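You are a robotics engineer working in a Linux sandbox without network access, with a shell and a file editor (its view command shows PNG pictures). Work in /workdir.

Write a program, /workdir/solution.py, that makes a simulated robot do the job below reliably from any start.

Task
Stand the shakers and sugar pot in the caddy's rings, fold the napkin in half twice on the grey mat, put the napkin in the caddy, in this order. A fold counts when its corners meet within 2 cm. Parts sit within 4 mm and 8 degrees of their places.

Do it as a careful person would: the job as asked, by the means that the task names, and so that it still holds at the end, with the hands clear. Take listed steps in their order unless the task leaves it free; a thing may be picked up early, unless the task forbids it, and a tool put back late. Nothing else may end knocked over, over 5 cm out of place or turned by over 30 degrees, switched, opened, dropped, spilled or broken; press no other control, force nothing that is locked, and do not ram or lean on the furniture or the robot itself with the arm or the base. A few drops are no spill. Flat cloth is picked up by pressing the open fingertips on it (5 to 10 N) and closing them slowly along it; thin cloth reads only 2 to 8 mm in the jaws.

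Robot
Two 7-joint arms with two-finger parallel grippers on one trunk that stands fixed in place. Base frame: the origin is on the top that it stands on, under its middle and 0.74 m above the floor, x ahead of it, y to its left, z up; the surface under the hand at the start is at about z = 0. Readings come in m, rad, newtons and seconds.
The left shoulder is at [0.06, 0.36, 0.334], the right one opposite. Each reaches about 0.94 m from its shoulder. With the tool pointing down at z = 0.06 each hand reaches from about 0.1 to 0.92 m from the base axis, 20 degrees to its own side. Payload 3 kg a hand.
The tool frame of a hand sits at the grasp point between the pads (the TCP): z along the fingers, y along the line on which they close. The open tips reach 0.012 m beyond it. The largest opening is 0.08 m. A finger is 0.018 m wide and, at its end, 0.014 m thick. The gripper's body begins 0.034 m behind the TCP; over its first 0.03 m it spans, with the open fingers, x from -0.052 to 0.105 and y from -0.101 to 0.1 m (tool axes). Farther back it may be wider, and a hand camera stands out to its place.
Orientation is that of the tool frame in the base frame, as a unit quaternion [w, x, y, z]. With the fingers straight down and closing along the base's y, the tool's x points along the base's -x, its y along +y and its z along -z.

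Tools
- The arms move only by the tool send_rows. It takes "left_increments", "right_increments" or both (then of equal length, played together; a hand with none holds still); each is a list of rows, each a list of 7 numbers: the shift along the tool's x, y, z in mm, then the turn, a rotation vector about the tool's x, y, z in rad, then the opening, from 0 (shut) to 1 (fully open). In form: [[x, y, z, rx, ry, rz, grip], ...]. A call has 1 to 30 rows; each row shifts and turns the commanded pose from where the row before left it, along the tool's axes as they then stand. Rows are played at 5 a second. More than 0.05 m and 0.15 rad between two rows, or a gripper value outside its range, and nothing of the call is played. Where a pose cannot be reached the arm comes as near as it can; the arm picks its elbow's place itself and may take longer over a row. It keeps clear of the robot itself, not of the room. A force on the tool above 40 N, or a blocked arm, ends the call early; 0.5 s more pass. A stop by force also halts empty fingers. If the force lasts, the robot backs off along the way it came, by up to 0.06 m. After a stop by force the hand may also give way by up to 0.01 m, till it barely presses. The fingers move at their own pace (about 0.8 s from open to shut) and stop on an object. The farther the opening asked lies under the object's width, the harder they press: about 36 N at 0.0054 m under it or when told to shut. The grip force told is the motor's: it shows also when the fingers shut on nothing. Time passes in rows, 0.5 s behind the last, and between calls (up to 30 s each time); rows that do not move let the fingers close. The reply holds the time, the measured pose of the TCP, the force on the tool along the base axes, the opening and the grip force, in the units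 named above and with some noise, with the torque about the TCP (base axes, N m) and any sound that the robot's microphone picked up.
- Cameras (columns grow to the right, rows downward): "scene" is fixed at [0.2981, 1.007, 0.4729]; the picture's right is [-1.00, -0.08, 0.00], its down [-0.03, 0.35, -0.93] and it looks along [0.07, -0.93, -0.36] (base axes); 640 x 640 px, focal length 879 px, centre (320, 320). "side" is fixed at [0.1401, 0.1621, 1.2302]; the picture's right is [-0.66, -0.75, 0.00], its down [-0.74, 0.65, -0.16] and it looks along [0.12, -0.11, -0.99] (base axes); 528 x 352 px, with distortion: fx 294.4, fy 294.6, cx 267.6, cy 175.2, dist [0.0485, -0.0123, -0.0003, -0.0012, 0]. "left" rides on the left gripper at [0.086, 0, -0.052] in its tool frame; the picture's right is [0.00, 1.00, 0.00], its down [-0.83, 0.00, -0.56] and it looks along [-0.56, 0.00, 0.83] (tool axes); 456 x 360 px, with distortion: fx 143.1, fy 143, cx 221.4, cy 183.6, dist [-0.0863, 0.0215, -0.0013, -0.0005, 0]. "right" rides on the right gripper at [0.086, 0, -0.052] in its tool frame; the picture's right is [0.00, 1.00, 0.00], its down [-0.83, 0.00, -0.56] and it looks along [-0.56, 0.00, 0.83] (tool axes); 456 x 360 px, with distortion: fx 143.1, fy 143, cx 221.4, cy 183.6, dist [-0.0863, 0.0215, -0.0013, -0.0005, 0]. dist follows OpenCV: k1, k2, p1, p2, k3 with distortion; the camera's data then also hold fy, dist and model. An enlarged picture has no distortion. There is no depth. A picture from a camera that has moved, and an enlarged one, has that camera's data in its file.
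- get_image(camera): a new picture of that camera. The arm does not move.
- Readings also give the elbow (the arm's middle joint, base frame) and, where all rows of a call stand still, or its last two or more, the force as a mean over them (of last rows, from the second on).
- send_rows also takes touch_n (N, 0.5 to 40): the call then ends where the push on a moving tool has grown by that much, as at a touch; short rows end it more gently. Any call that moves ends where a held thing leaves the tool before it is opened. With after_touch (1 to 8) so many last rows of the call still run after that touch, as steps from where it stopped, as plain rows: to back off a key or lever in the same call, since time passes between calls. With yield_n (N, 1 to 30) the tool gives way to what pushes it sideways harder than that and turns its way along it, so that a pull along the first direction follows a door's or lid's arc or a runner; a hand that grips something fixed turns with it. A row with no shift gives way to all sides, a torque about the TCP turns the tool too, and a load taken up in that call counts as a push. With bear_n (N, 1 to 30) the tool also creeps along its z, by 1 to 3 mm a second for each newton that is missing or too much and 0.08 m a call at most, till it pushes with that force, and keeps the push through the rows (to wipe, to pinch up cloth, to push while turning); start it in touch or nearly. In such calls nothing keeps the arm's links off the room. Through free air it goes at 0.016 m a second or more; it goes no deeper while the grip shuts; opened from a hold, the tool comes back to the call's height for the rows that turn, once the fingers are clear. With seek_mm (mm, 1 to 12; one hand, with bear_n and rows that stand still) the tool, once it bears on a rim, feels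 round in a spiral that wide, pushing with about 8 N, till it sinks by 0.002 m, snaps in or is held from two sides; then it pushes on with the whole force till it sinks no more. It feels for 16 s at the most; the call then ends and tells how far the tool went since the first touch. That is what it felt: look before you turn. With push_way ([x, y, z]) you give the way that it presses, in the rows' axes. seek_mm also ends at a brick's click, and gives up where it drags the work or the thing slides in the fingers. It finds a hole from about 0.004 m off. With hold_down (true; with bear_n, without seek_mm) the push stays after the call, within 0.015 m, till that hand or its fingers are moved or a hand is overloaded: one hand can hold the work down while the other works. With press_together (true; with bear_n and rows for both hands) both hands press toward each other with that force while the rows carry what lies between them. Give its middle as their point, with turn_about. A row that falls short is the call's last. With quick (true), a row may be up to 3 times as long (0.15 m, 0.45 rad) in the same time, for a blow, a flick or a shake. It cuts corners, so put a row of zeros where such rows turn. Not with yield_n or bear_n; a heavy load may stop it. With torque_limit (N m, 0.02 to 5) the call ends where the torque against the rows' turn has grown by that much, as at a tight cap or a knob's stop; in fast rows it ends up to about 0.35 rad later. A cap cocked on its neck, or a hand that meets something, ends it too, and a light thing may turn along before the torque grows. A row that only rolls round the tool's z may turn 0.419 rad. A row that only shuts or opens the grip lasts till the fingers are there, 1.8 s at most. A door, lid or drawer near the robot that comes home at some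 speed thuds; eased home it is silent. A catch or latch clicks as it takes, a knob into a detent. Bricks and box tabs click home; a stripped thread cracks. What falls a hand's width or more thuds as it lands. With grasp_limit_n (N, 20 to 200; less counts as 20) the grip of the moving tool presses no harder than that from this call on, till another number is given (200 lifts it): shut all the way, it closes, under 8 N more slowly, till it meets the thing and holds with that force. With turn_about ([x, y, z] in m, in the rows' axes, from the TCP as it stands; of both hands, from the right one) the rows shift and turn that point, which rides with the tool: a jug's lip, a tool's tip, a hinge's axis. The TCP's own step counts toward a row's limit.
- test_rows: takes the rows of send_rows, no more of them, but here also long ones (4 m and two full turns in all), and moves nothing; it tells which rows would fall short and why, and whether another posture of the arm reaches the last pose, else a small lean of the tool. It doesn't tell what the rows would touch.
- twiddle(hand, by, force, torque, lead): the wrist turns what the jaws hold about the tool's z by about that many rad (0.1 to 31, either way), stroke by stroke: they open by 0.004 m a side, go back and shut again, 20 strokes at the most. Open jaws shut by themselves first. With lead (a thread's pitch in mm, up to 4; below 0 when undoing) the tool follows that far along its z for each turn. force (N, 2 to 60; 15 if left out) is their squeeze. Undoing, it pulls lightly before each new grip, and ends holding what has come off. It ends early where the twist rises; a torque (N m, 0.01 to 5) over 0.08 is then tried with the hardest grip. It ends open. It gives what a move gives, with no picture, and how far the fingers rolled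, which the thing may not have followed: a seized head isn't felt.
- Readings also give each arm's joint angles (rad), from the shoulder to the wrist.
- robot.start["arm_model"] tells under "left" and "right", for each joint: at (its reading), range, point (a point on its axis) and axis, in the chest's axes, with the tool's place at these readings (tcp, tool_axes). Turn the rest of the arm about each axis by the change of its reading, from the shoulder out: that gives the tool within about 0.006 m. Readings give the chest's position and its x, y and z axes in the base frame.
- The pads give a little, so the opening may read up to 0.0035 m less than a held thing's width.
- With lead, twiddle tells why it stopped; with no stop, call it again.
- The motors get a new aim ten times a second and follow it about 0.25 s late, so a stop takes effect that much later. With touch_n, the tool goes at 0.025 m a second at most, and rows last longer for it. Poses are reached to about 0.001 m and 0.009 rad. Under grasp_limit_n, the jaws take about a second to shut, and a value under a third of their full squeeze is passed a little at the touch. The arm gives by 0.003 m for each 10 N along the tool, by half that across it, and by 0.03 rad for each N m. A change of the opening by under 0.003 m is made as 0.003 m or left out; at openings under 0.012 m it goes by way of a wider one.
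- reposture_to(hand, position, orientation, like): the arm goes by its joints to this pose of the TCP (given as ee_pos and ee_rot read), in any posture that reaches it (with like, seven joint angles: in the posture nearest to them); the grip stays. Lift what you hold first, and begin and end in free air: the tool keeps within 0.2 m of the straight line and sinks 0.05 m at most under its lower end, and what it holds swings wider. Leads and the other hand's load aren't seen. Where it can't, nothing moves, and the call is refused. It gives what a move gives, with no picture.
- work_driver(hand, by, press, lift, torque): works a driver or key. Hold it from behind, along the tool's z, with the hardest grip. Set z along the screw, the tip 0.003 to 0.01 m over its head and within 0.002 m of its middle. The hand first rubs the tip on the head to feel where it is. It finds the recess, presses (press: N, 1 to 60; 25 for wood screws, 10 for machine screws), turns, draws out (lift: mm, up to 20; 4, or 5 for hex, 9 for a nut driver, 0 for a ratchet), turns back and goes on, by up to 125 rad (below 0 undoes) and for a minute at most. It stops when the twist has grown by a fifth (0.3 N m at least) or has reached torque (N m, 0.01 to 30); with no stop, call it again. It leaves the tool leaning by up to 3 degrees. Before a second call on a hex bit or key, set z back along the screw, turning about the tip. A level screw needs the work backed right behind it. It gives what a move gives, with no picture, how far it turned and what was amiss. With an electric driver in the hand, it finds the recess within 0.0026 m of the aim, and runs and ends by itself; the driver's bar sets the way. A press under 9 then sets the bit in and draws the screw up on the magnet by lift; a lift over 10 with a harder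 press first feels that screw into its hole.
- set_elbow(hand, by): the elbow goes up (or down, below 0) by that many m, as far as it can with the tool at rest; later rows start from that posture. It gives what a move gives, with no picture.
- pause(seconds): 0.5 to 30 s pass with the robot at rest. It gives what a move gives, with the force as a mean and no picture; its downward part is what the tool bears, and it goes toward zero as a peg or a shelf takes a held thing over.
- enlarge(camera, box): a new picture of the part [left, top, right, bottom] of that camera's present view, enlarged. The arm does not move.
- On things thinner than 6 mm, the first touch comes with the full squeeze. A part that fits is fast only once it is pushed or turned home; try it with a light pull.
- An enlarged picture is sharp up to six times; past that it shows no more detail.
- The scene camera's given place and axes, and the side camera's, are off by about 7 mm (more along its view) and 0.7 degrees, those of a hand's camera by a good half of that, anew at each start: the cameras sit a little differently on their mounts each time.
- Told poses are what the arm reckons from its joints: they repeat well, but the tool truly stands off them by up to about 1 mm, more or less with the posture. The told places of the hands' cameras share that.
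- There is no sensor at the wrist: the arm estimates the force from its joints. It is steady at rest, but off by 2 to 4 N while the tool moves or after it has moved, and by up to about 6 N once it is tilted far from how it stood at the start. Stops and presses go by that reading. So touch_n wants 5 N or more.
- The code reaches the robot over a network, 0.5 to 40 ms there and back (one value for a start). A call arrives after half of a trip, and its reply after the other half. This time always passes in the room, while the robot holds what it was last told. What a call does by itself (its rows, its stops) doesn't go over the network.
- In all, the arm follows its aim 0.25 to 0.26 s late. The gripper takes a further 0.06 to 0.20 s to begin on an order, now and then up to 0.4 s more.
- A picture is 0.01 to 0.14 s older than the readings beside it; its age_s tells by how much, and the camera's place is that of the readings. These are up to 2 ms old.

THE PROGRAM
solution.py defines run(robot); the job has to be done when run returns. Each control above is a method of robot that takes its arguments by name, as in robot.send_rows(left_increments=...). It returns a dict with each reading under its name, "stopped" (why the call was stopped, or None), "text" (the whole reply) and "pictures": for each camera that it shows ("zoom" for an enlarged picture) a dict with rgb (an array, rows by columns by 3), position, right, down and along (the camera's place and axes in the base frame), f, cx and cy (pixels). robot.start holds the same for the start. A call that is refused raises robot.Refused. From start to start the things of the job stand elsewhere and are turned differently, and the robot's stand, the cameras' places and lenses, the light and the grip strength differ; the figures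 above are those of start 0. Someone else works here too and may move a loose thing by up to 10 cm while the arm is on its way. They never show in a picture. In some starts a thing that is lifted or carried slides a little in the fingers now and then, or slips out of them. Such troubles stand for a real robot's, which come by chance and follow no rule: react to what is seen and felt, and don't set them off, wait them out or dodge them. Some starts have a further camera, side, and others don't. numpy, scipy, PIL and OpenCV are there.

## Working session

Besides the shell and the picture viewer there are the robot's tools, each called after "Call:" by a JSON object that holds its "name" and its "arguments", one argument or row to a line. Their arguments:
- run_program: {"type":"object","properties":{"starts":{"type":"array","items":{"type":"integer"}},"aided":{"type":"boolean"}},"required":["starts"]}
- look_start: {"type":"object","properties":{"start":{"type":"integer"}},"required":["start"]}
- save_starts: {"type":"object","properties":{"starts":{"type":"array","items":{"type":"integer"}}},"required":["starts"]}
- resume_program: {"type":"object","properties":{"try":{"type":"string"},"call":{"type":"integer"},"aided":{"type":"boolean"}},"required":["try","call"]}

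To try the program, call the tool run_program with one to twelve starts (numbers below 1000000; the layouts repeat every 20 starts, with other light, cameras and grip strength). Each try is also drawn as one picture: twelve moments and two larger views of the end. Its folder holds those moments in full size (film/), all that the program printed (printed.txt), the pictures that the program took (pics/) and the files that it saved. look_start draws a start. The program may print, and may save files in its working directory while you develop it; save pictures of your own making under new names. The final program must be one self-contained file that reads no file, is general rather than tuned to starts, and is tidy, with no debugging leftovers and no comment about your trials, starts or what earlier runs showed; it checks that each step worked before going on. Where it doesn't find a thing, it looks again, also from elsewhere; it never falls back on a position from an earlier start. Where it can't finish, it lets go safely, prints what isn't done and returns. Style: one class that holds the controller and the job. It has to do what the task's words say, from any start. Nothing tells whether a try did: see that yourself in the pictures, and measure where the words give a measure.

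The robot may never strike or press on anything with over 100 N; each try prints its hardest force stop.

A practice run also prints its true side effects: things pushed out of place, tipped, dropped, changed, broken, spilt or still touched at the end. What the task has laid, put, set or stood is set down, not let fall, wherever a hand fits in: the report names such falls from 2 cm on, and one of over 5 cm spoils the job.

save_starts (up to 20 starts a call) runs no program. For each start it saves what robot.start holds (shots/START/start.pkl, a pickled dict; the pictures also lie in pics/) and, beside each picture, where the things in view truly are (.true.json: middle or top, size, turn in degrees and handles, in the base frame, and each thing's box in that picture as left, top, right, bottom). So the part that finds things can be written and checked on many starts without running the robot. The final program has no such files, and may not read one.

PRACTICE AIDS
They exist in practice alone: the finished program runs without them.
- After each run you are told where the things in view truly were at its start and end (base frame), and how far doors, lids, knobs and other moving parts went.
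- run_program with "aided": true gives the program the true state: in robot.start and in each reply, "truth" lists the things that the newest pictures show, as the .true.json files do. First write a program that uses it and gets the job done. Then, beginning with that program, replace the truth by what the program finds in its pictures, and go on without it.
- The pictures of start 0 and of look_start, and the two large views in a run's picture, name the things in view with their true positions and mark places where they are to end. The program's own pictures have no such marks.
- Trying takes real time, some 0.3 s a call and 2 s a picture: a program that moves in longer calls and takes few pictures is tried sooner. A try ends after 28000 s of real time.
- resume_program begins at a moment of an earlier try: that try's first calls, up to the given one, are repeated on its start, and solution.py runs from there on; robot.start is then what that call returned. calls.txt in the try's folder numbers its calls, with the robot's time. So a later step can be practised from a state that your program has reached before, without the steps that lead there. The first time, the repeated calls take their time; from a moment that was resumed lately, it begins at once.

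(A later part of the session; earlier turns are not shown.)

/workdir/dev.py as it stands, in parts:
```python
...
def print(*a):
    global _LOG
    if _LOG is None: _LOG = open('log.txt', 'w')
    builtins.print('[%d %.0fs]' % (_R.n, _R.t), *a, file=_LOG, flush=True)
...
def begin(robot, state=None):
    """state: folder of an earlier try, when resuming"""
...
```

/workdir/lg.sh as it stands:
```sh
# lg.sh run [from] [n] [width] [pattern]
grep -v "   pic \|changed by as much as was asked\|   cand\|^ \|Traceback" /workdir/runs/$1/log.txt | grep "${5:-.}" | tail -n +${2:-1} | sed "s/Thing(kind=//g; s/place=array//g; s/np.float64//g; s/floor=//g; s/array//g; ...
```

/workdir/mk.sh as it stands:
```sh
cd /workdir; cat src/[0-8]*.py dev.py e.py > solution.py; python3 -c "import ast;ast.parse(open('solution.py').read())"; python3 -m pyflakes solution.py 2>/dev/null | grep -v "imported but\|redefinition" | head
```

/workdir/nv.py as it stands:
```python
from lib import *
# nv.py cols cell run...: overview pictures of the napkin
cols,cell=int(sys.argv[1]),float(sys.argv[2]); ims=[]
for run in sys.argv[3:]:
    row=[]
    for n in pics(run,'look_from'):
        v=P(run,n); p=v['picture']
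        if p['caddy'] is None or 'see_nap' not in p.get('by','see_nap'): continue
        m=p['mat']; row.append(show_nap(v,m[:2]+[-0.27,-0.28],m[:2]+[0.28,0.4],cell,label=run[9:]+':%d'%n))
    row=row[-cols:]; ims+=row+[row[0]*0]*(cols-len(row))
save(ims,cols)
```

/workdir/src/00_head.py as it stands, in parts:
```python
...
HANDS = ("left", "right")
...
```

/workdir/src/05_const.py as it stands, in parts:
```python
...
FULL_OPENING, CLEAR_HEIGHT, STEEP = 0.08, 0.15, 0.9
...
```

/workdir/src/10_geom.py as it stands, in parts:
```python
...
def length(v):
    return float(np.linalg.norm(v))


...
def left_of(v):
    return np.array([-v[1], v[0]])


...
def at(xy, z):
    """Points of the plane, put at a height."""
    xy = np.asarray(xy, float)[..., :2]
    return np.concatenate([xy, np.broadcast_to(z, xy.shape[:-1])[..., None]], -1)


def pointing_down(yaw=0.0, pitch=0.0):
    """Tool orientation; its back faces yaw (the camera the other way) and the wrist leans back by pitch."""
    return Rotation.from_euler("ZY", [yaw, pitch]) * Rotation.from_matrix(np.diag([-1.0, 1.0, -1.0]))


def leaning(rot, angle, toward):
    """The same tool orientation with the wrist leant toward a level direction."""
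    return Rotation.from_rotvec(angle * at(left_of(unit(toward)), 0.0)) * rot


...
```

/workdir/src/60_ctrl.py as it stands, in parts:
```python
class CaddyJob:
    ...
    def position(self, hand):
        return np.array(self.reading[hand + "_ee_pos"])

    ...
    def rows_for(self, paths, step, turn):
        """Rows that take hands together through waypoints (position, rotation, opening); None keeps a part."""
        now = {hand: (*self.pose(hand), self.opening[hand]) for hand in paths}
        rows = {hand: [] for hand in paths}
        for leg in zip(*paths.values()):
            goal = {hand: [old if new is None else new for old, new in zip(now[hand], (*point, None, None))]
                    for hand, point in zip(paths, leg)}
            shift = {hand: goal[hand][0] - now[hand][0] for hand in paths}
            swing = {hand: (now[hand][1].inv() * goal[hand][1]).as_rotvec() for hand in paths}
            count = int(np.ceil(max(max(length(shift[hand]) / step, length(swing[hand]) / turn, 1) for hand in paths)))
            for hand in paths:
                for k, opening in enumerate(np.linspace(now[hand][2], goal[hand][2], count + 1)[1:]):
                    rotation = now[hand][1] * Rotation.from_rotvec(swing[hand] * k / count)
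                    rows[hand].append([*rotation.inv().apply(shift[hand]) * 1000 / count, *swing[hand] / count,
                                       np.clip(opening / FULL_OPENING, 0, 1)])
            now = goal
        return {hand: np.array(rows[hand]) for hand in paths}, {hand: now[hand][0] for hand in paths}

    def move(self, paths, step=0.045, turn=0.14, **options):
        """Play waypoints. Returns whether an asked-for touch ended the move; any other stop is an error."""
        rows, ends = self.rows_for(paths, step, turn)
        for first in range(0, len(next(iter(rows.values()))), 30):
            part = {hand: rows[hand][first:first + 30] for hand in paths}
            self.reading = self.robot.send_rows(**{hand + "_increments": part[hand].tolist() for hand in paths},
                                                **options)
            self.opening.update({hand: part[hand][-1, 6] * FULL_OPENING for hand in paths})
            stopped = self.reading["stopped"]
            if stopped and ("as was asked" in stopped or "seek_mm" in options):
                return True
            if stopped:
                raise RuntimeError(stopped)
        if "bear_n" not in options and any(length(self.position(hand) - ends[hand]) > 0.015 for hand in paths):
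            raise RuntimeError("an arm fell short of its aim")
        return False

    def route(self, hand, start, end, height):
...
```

```bash
cd /workdir; for s in 1 5 7 13 16; do echo == $s; sh lg.sh 059_start$s 1 100 175 | grep -v "K seen0 ..219\|open 0.29\|^Runtime\|Trouble" | tail -n 7; done; python3 nv.py 3 0.002 059_start1 059_start2 059_start5 059_start7 059_start16
```

```text
== 1
[31 56s] K seen0 [[276,-71,6],[251,-401,1],[499,-434,1],[505,-114,1]] open 0.78
[31 56s] open 0.77 [([253,-401],(0.85)),([536,-442],(0.71)),([275,-71],(0.59))]
[35 66s] pinch [(([ 0.5062,-0.4232, 0.0254]),0.0022)]
[43 79s] K seen0 [[277,-96,5],[307,-437,1],[558,-430,4],[519,-125,1]] open 0.74
[43 79s] open 0.73 [([309,-437],(0.83)),([582,-415],(0.61)),([278,-97],(0.81))]
[49 94s] pinch [(([ 0.3086,-0.1166, 0.0245]),0.002)]
[52 101s] >> carry left hand out of reach,approached as far as the arm can: row 9 (row 9: the arm is stretched; short by 0.005 m and 0.0 rad)
== 5
[36 67s] pinch [(([ 0.3133,-0.1215, 0.0254]),0.0),(([ 0.5268,-0.1834, 0.0247]),0.0025)]
[39 72s] pinch [(([ 0.3107,-0.1322, 0.0259]),0.0013)]
[41 77s] span [0.2469 0. ] [[1.8,1.4,0.5],[-3.4,0.0,-1.5]]
[48 101s] K seen0 [[310,-381,9],[349,-47,1],[614,-77,4],[587,-392,16]] open 0.87
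[48 101s] open 0.85 [([311,-386],(0.68)),([594,-395],(0.57)),([642,-82],(0.83)),([350,-49],(0.8))]
[53 112s] pinch [(([ 0.3657,-0.0813, 0.0268]),0.0),(([ 0.6186,-0.1074, 0.0235]),0.0107)]
[56 118s] pinch [(([ 0.3636,-0.093 , 0.0283]),0.0)]
== 7
[39 72s] pinch [(([ 0.5302,-0.1582, 0.0244]),0.0018)]
[41 77s] span [0.2513 0.0003] [[-0.1,0.9,1.4],[1.7,-0.7,-0.8]]
[48 95s] K seen0 [[298,-391,3],[290,-52,1],[625,-53,1],[588,-377,12]] open 0.94
[48 95s] open 0.93 [([296,-394],(0.49)),([592,-384],(0.67)),([622,-55],(0.54)),([289,-55],(0.86))]
[53 106s] pinch [(([ 0.3063,-0.0843, 0.025 ]),0.0018),(([ 0.6025,-0.0841, 0.0232]),0.0018)]
[55 110s] span [0.3013 0.0004] [[1.7,2.9,0.6],[-4.2,-0.8,-1.8]]
[56 113s] >> swing left hand out of reach,approached as far as the arm can: row 14 (row 14: the arm would meet the other arm; short by 0.022 m and 0.0 rad)
== 13
[21 37s] K seen0 [[169,137,1],[140,-19,1],[301,-28,1],[303,155,1]] open 0.3
[25 45s] pinch [(([0.3062,0.0016,0.0259]),0.0017)]
[31 57s] K seen0 [[228,-120,6],[202,-448,1],[450,-482,1],[490,-171,1]] open 0.78
[31 57s] open 0.77 [([201,-445],(0.83)),([482,-486],(0.81)),([489,-173],(0.7)),([225,-117],(0.61))]
[36 68s] pinch [(([ 0.4617,-0.1947, 0.0254]),0.002),(([ 0.4527,-0.4669, 0.0255]),0.0017)]
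[38 73s] span [0.3065 0.0002] [[3.9,0.9,-0.1],[-3.3,-0.2,0.3]]
[42 84s] >> lift_hands left hand out of reach,approached as far as the arm can: row 1 (row 1: the arm would meet the other arm; short by 0.022 m and 0.0 rad)
== 16
[37 69s] pinch [(([ 0.5265,-0.1535, 0.0226]),0.0019),(([ 0.5111,-0.4236, 0.0263]),0.0019)]
[39 75s] span [ 0.3032 -0.0005] [[3.2,1.2,-1.2],[-3.2,-0.8,2.2]]
[47 99s] K seen0 [[294,-52,1],[633,-92,1],[601,-339,3],[276,-389,9]] open 0.89
[47 99s] open 0.87 [([276,-390],(0.43)),([604,-381],(0.67)),([630,-93],(0.75)),([295,-54],(0.93))]
[52 109s] pinch [(([ 0.3104,-0.0841, 0.0249]),0.0019),(([ 0.6072,-0.1205, 0.0252]),0.0019)]
[54 114s] span [ 0.3019 -0.0005] [[1.9,0.5,-0.8],[-3.2,-0.9,0.9]]
[55 117s] >> swing left hand out of reach,approached as far as the arm can: row 15 (row 15: the arm would meet the other arm; short by 0.01 m and 0.0 rad)
```

View /workdir/v/m.png

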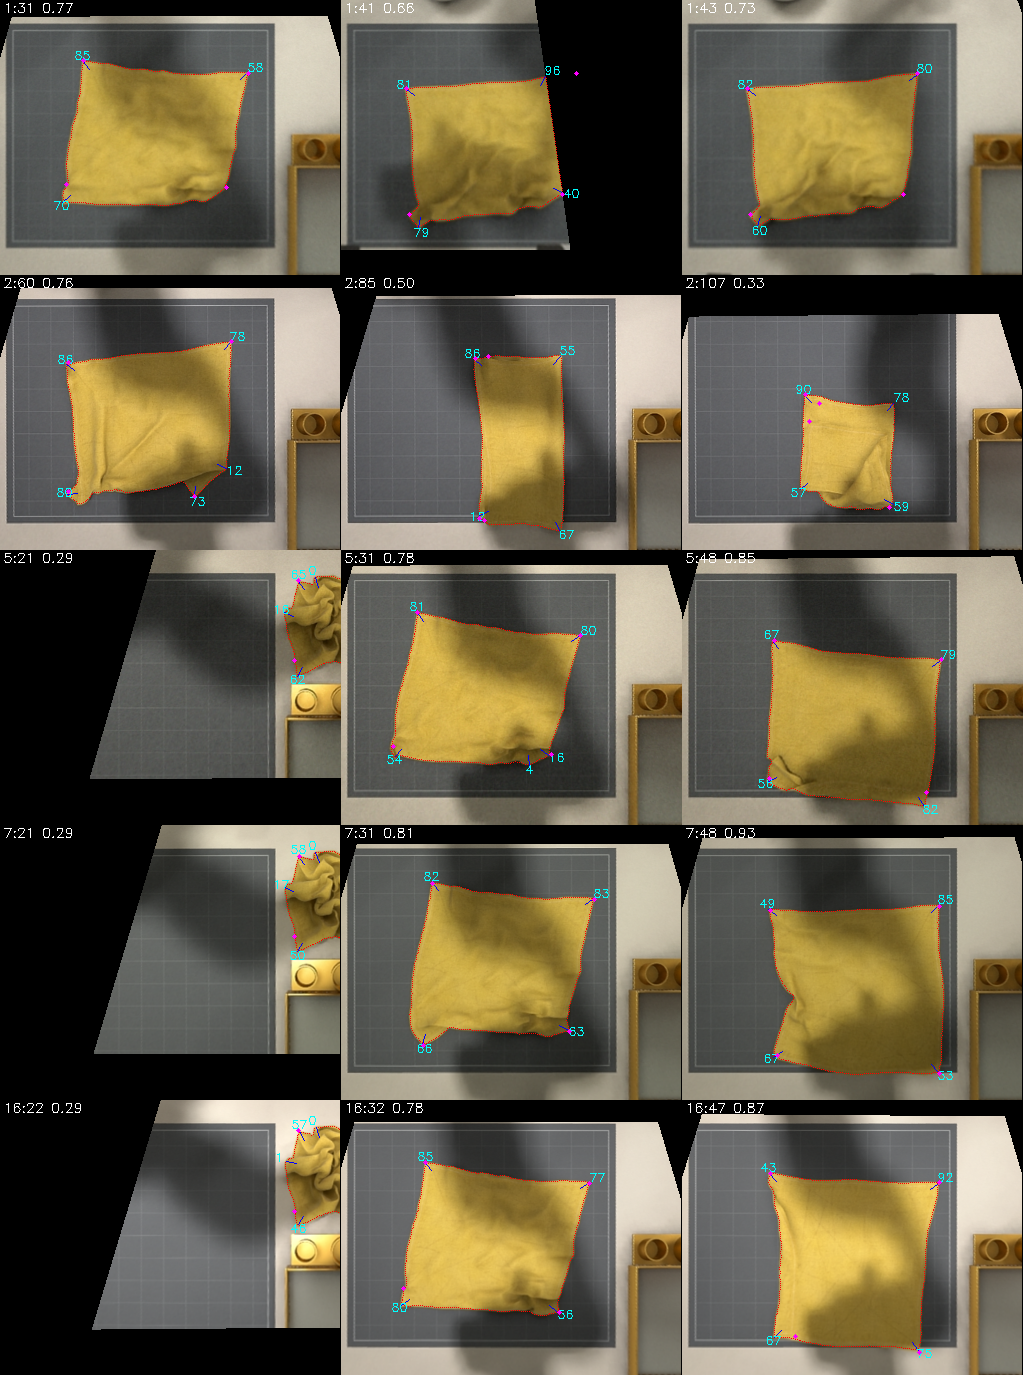

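```bash
cd /workdir; sh lg.sh 059_start2 1 100 150 | tail -n 29 | grep -v "KEEP\|Runtime\|tray"
cat > e.py <<'EOF'
@guarded
def run(robot):
    job=begin(robot,'/workdir/runs/059_start2'); job.folds=0
    span=np.array([0.301,0.0])
    def pose(side,x,y,z,ll,lr,pl,pr):
        rot=leaning(pointing_down(0.0,pl if side<0 else pr), ll if side<0 else lr, -side*left_of(span))
        return at(np.array([x,y])+side*span/2,z),rot
    for x,z,ll,lr,pl,pr in [(0.44,0.355,0.5,0.35,0,0),(0.41,0.355,0.5,0.35,0,0),(0.39,0.355,0.5,0.35,0,0),(0.41,0.355,0.7,0.35,0,0),(0.41,0.355,0.5,0.6,0,0),(0.41,0.355,0.7,0.6,0,0),(0.41,0.355,0.5,0.35,0.25,0),(0.41,0.355,0.5,0.35,-0.2,0),(0.41,0.355,0.7,0.6,0.25,0),(0.39,0.355,0.7,0.6,0.25,0),(0.39,0.355,0.9,0.6,0.0,0),
                            (0.44,0.02,0,0,0,0),(0.44,0.07,0,0,0,0),(0.44,0.07,0.2,0,0,0),(0.41,0.07,0.2,0,0,0),(0.41,0.07,0.2,0,0.2,0)]:
        ys=np.r_[-0.1,np.arange(-0.2,-0.45,-0.01)]
        paths={h:[pose(s,x,y,z,ll,lr,pl,pr) for y in ys] for h,s in zip(HANDS,(-1,1))}
        rows,_=job.rows_for(paths,0.5,1.5)
        t=job.robot.r.test_rows(**{h+'_increments':rows[h].tolist() for h in HANDS})['text']
        import re
        m=re.search(r'(\w+) hand would fall short: row (\d+).*?\(row \d+: ([^;]*)',t)
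        print((x,z,ll,lr,pl,pr),(m.group(1),round(ys[int(m.group(2))-1],2),m.group(3)) if m else t[:40])
EOF
sh mk.sh
```

```text
[67 153s] span [0.2882 0.0011] [[1.7,-0.4,0.3],[-3.9,-1.1,-0.7]]
[70 161s] free left [ 267. -275.] [(([ 301.,-273.]),(0.57))]
[71 161s] free right [ 602. -274.] [(([ 616.,-265.]),(0.57))]
[71 161s] K mid [[272,-150,97],[294,-265,14],[618,-267,3],[594,-148,100]] open 0.54
[74 164s] K laid [[300,-235,8],[293,-263,14],[616,-276,4],[612,-226,10]] open 0.49
[75 168s] again [0.0016,0.0019]
[76 168s] K again [[307,-241,37],[293,-270,13],[614,-288,3],[613,-245,23]] open 0.5
[78 170s] free left [ 301. -273.] [(([ 302.,-281.]),(0.56))]
[79 170s] free right [ 616. -265.] [(([ 615.,-284.]),(0.4))]
[79 170s] K mid [[307,-185,52],[293,-268,13],[617,-288,2],[611,-187,34]] open 0.49
[85 181s] K seen1 [[297,-297,7],[292,-271,11],[617,-289,3],[621,-278,10]] open 0.52
[85 181s] shape 1 [[297,-301],[626,-292],[641,-124],[292,-126]] [-6. 1. 14. 8.] 0.956
[89 193s] pinch [(([ 0.609 ,-0.1397, 0.0237]),0.0016),(([ 0.5974,-0.2704, 0.0256]),0.0019)]
[90 193s] K held [[298,-295,7],[294,-269,11],[615,-288,2],[597,-270,33]] open 0.49
[92 198s] free left [ 411. -136.] [(([ 372.,-160.]),(0.18))]
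[93 198s] free right [ 396. -310.] [(([ 404.,-319.]),(0.86))]
[93 198s] K mid [[402,-321,8],[405,-292,7],[603,-138,1],[530,-265,119]] open 0.36
[96 201s] K laid [[369,-319,9],[387,-290,6],[591,-151,3],[444,-304,32]] open 0.34
[97 205s] again [0.0,0.0]
[98 205s] K again [[369,-319,9],[387,-290,6],[593,-150,3],[423,-310,2]] open 0.34
[100 207s] free left [ 420. -151.] []
[101 207s] free right [ 404. -319.] []
[101 207s] K mid [[369,-319,9],[387,-290,6],[594,-150,3],[423,-310,2]] open 0.34
[107 221s] K seen2 [[369,-319,9],[387,-290,6],[594,-150,3],[423,-310,2]] open 0.34
[107 221s] shape 2 [[366,-319],[540,-327],[595,-143],[386,-142]] [ 7. 24. 41. 11.] 1.028
[107 221s] Trouble: bad fold
```

Call:
{"name": "resume_program", "arguments": {
  "try": "059_start7",
  "call": 55,
  "aided": true
}}

```text
start 7: the program ran to its end; ended at 112 s after 17 calls; force stops 0; side effects: spring napkin is still touched; picture: runs/060_start7/film.png
truly, at the start (base frame, m): shaker middle [0.125, 0.198, 0.037], turned 65.0 degrees; shaker middle [0.417, 0.291, 0.037], turned 123.0 degrees; sugar pot middle [0.284, 0.267, 0.037], turned 100.0 degrees; napkin middle [0.276, 0.108, 0.014], its own corners [[0.219, 0.187, 0.001], [0.19, 0.031, 0.001], [0.351, 0.022, 0.001], [0.353, 0.205, 0.001]], 30% lying open; grey mat top [0.4, -0.285, 0.0], turned 90.0 degrees; caddy top [0.575, 0.125, 0.005], turned 90.0 degrees; caddy middle [0.544, 0.125, 0.013], turned 90.0 degrees
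truly, at the end (base frame, m): shaker middle [0.125, 0.198, 0.037], turned 65.0 degrees; shaker middle [0.417, 0.291, 0.037], turned 123.0 degrees; sugar pot middle [0.284, 0.267, 0.037], turned 100.0 degrees; napkin middle [0.438, -0.037, 0.217], its own corners [[0.265, -0.042, 0.045], [0.268, -0.04, 0.358], [0.608, -0.033, 0.36], [0.583, -0.045, 0.058]], 5% lying open; grey mat top [0.4, -0.285, 0.0], turned 90.0 degrees; caddy top [0.575, 0.125, 0.005], turned 90.0 degrees; caddy middle [0.544, 0.125, 0.013], turned 90.0 degrees
```

```bash
cd /workdir; sh lg.sh 060_start7 1 30 150
```

```text
[1 111s] (0.44,0.355,0.5,0.35,0,0) every row is in reach
[1 111s] (0.41,0.355,0.5,0.35,0,0) every row is in reach
[1 111s] (0.39,0.355,0.5,0.35,0,0) ('left',(-0.27),'the arm would meet the other arm')
[1 111s] (0.41,0.355,0.7,0.35,0,0) ('left',(-0.3),'the arm would meet the other arm')
[1 111s] (0.41,0.355,0.5,0.6,0,0) ('left',(-0.29),'the arm would meet the other arm')
[1 111s] (0.41,0.355,0.7,0.6,0,0) ('left',(-0.3),'the arm would meet the other arm')
[1 111s] (0.41,0.355,0.5,0.35,0.25,0) every row is in reach
[1 111s] (0.41,0.355,0.5,0.35,-0.2,0) ('left',(-0.26),'the arm would meet the other arm')
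[1 111s] (0.41,0.355,0.7,0.6,0.25,0) ('left',(-0.36),'the arm would meet the other arm')
[1 111s] (0.39,0.355,0.7,0.6,0.25,0) ('left',(-0.33),'the arm would meet the other arm')
[1 111s] (0.39,0.355,0.9,0.6,0.0,0) ('left',(-0.29),'the arm would meet the other arm')
[1 111s] (0.44,0.02,0,0,0,0) ('left',(-0.41),'the arm is stretched')
[1 111s] (0.44,0.07,0,0,0,0) ('left',(-0.42),'the arm is stretched')
[1 111s] (0.44,0.07,0.2,0,0,0) ('left',(-0.4),'the arm would meet the other arm')
[1 111s] (0.41,0.07,0.2,0,0,0) ('left',(-0.32),"the arm would meet the robot's body")
[1 111s] (0.41,0.07,0.2,0,0.2,0) ('left',(-0.37),'the arm would meet the other arm')
```

```bash
cd /workdir; grep -A12 "^\[56 " runs/059_start7/log.txt | cut -c1-250 | head -8; python3 - <<'EOF'
import cv2,glob,numpy as np
ims=[]
for r in ('059_start7','059_start16'):
    f=sorted(glob.glob(f'/workdir/runs/{r}/film/*'))[-1]; im=cv2.imread(f); s=700/im.shape[1]; ims.append(cv2.resize(im,None,fx=s,fy=s))
cv2.imwrite('v/m.png',np.hstack(ims))
import pickle
p=pickle.load(open('runs/059_start7/p048.pkl','rb')); print(p['mat'])
EOF
```

```text
[56 113s]    >> swing left hand out of reach, approached as far as the arm can: row 14 (row 14: the arm would meet the other arm; short by 0.022 m and 0.0 rad)
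[57 115s] Trouble: an arm fell short of its aim
[57 115s] Traceback (most recent call last):
  File "solution.py", line 1388, in run
    try: f(robot)
         ~^^^^^^^
  File "solution.py", line 1411, in run
    job=begin(robot); skip_things(job); job.serve_napkin()
[ 0.39875198 -0.2866757   0.00134954  0.45054773  0.54060169]
```

View /workdir/v/m.png

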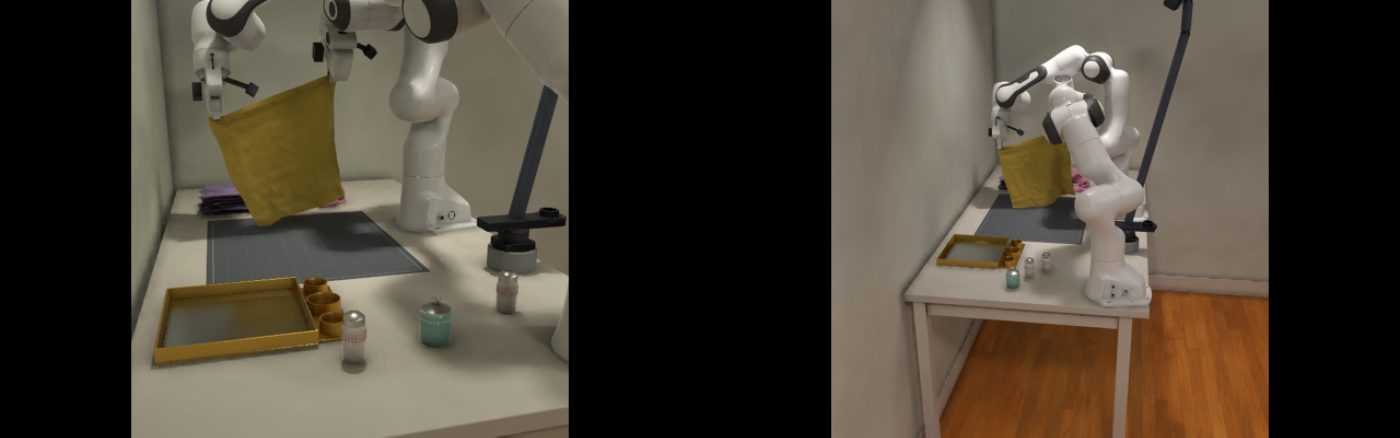

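```bash
cd /workdir
python3 - <<'EOF'
p='src/60_ctrl.py'; s=open(p).read()
s=s.replace('''            if stopped:
                raise RuntimeError(stopped)
        if "bear_n" not in options and any(length(self.position(hand) - ends[hand]) > 0.015 for hand in paths):
            raise RuntimeError("an arm fell short of its aim")
        return False
''','''            if stopped:
                raise RuntimeError(stopped)
            if any(length(self.position(hand) - places[hand][first:first + 30][-1]) > 0.012 for hand in paths):
                raise RuntimeError("an arm fell short of its aim")
        return False
''')
s=s.replace("rows, ends = self.rows_for(paths, step, turn)","rows, places = self.rows_for(paths, step, turn)")
s=s.replace('''        """Rows that take hands together through waypoints (position, rotation, opening); None keeps a part."""
''','''        """Rows that take hands together through waypoints (position, rotation, opening), and where each row ends.

        None keeps a part of a waypoint as it was.
        """
''')
s=s.replace("        rows = {hand: [] for hand in paths}\n","        rows, places = ({hand: [] for hand in paths} for _ in range(2))\n")
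s=s.replace('''                                       np.clip(opening / FULL_OPENING, 0, 1)])
''','''                                       np.clip(opening / FULL_OPENING, 0, 1)])
                    places[hand].append(now[hand][0] + shift[hand] * (k + 1) / count)
''')
s=s.replace("return {hand: np.array(rows[hand]) for hand in paths}, {hand: now[hand][0] for hand in paths}","return {hand: np.array(rows[hand]) for hand in paths}, places")
open(p,'w').write(s)
EOF
cat > e.py <<'EOF'
@guarded
def run(robot):
    job=begin(robot,'/workdir/runs/059_start2'); job.folds=0
    span=np.array([0.301,0.0]); import re
    def pose(side,x,y,z,ll,lr,pl):
        rot=leaning(pointing_down(0.0,pl if side<0 else 0), ll if side<0 else lr, -side*left_of(span))
        return at(np.array([x,y])+side*span/2,z),rot
    def ok(st):
        paths={h:[pose(s,*a) for a in st] for h,s in zip(HANDS,(-1,1))}
        rows,_=job.rows_for(paths,0.05,0.3)
        t=job.robot.r.test_rows(**{h+'_increments':rows[h].tolist() for h in HANDS})['text']
        return 'fall short' not in t
    for y in (-0.32,-0.36):
      for ll,lr,pl in [(0.5,0.35,0),(0.5,0.35,0.2),(0.5,0.35,0.4),(0.35,0.35,0),(0.35,0.35,0.2),(0.35,0.35,0.4),(0.5,0.2,0.2),(0.35,0.15,0.2),(0.2,0.15,0.2),(0.2,0.35,0.4),(0.65,0.35,0.3)]:
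        res=''
        for x in (0.45,0.435,0.42,0.405,0.39,0.375):
            res+='+' if ok([(x,y+0.215,0.36,ll,lr,pl),(x,y,0.355,ll,lr,pl),(x,y+0.025,0.315,ll,lr,pl),(x,y+0.115,0.28,ll*.9,lr*.9,pl),(x,y+0.265,0.2,ll*.4,lr*.4,pl*.4),(x,y+0.295,0.115,0,0,0)]) else '-'
        print(y,(ll,lr,pl),res)
EOF
sh mk.sh
```

```text
(no output)
```

Call:
{"name": "resume_program", "arguments": {
  "try": "059_start7",
  "call": 55,
  "aided": true
}}

```text
start 7: the program ran to its end; ended at 117 s after 133 calls; force stops 0; side effects: spring napkin is still touched; picture: runs/061_start7/film.png
truly, at the start (base frame, m): shaker middle [0.125, 0.198, 0.037], turned 65.0 degrees; shaker middle [0.417, 0.291, 0.037], turned 123.0 degrees; sugar pot middle [0.284, 0.267, 0.037], turned 100.0 degrees; napkin middle [0.276, 0.108, 0.014], its own corners [[0.219, 0.187, 0.001], [0.19, 0.031, 0.001], [0.351, 0.022, 0.001], [0.353, 0.205, 0.001]], 30% lying open; grey mat top [0.4, -0.285, 0.0], turned 90.0 degrees; caddy top [0.575, 0.125, 0.005], turned 90.0 degrees; caddy middle [0.544, 0.125, 0.013], turned 90.0 degrees
truly, at the end (base frame, m): shaker middle [0.125, 0.198, 0.037], turned 65.0 degrees; shaker middle [0.417, 0.291, 0.037], turned 123.0 degrees; sugar pot middle [0.284, 0.267, 0.037], turned 100.0 degrees; napkin middle [0.438, -0.038, 0.217], its own corners [[0.265, -0.044, 0.045], [0.268, -0.04, 0.358], [0.608, -0.033, 0.36], [0.582, -0.046, 0.058]], 6% lying open; grey mat top [0.4, -0.285, 0.0], turned 90.0 degrees; caddy top [0.575, 0.125, 0.005], turned 90.0 degrees; caddy middle [0.544, 0.125, 0.013], turned 90.0 degrees
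```

```bash
cd /workdir; sh lg.sh 061_start7 1 30 150
```

```text
[1 111s] -0.32 (0.5,0.35,0) +-----
[1 111s] -0.32 (0.5,0.35,0.2) +++---
[1 111s] -0.32 (0.5,0.35,0.4) +++++-
[1 111s] -0.32 (0.35,0.35,0) +-----
[1 111s] -0.32 (0.35,0.35,0.2) +++---
[1 111s] -0.32 (0.35,0.35,0.4) +++++-
[1 111s] -0.32 (0.5,0.2,0.2) +++---
[1 111s] -0.32 (0.35,0.15,0.2) ------
[1 111s] -0.32 (0.2,0.15,0.2) ------
[1 111s] -0.32 (0.2,0.35,0.4) ------
[1 111s] -0.32 (0.65,0.35,0.3) ++++--
[1 111s] -0.36 (0.5,0.35,0) ------
[1 111s] -0.36 (0.5,0.35,0.2) ++----
[1 111s] -0.36 (0.5,0.35,0.4) ++++--
[1 111s] -0.36 (0.35,0.35,0) ------
[1 111s] -0.36 (0.35,0.35,0.2) ++----
[1 111s] -0.36 (0.35,0.35,0.4) ++++--
[1 111s] -0.36 (0.5,0.2,0.2) ++----
[1 111s] -0.36 (0.35,0.15,0.2) ------
[1 111s] -0.36 (0.2,0.15,0.2) ------
[1 111s] -0.36 (0.2,0.35,0.4) ------
[1 111s] -0.36 (0.65,0.35,0.3) +++---
```

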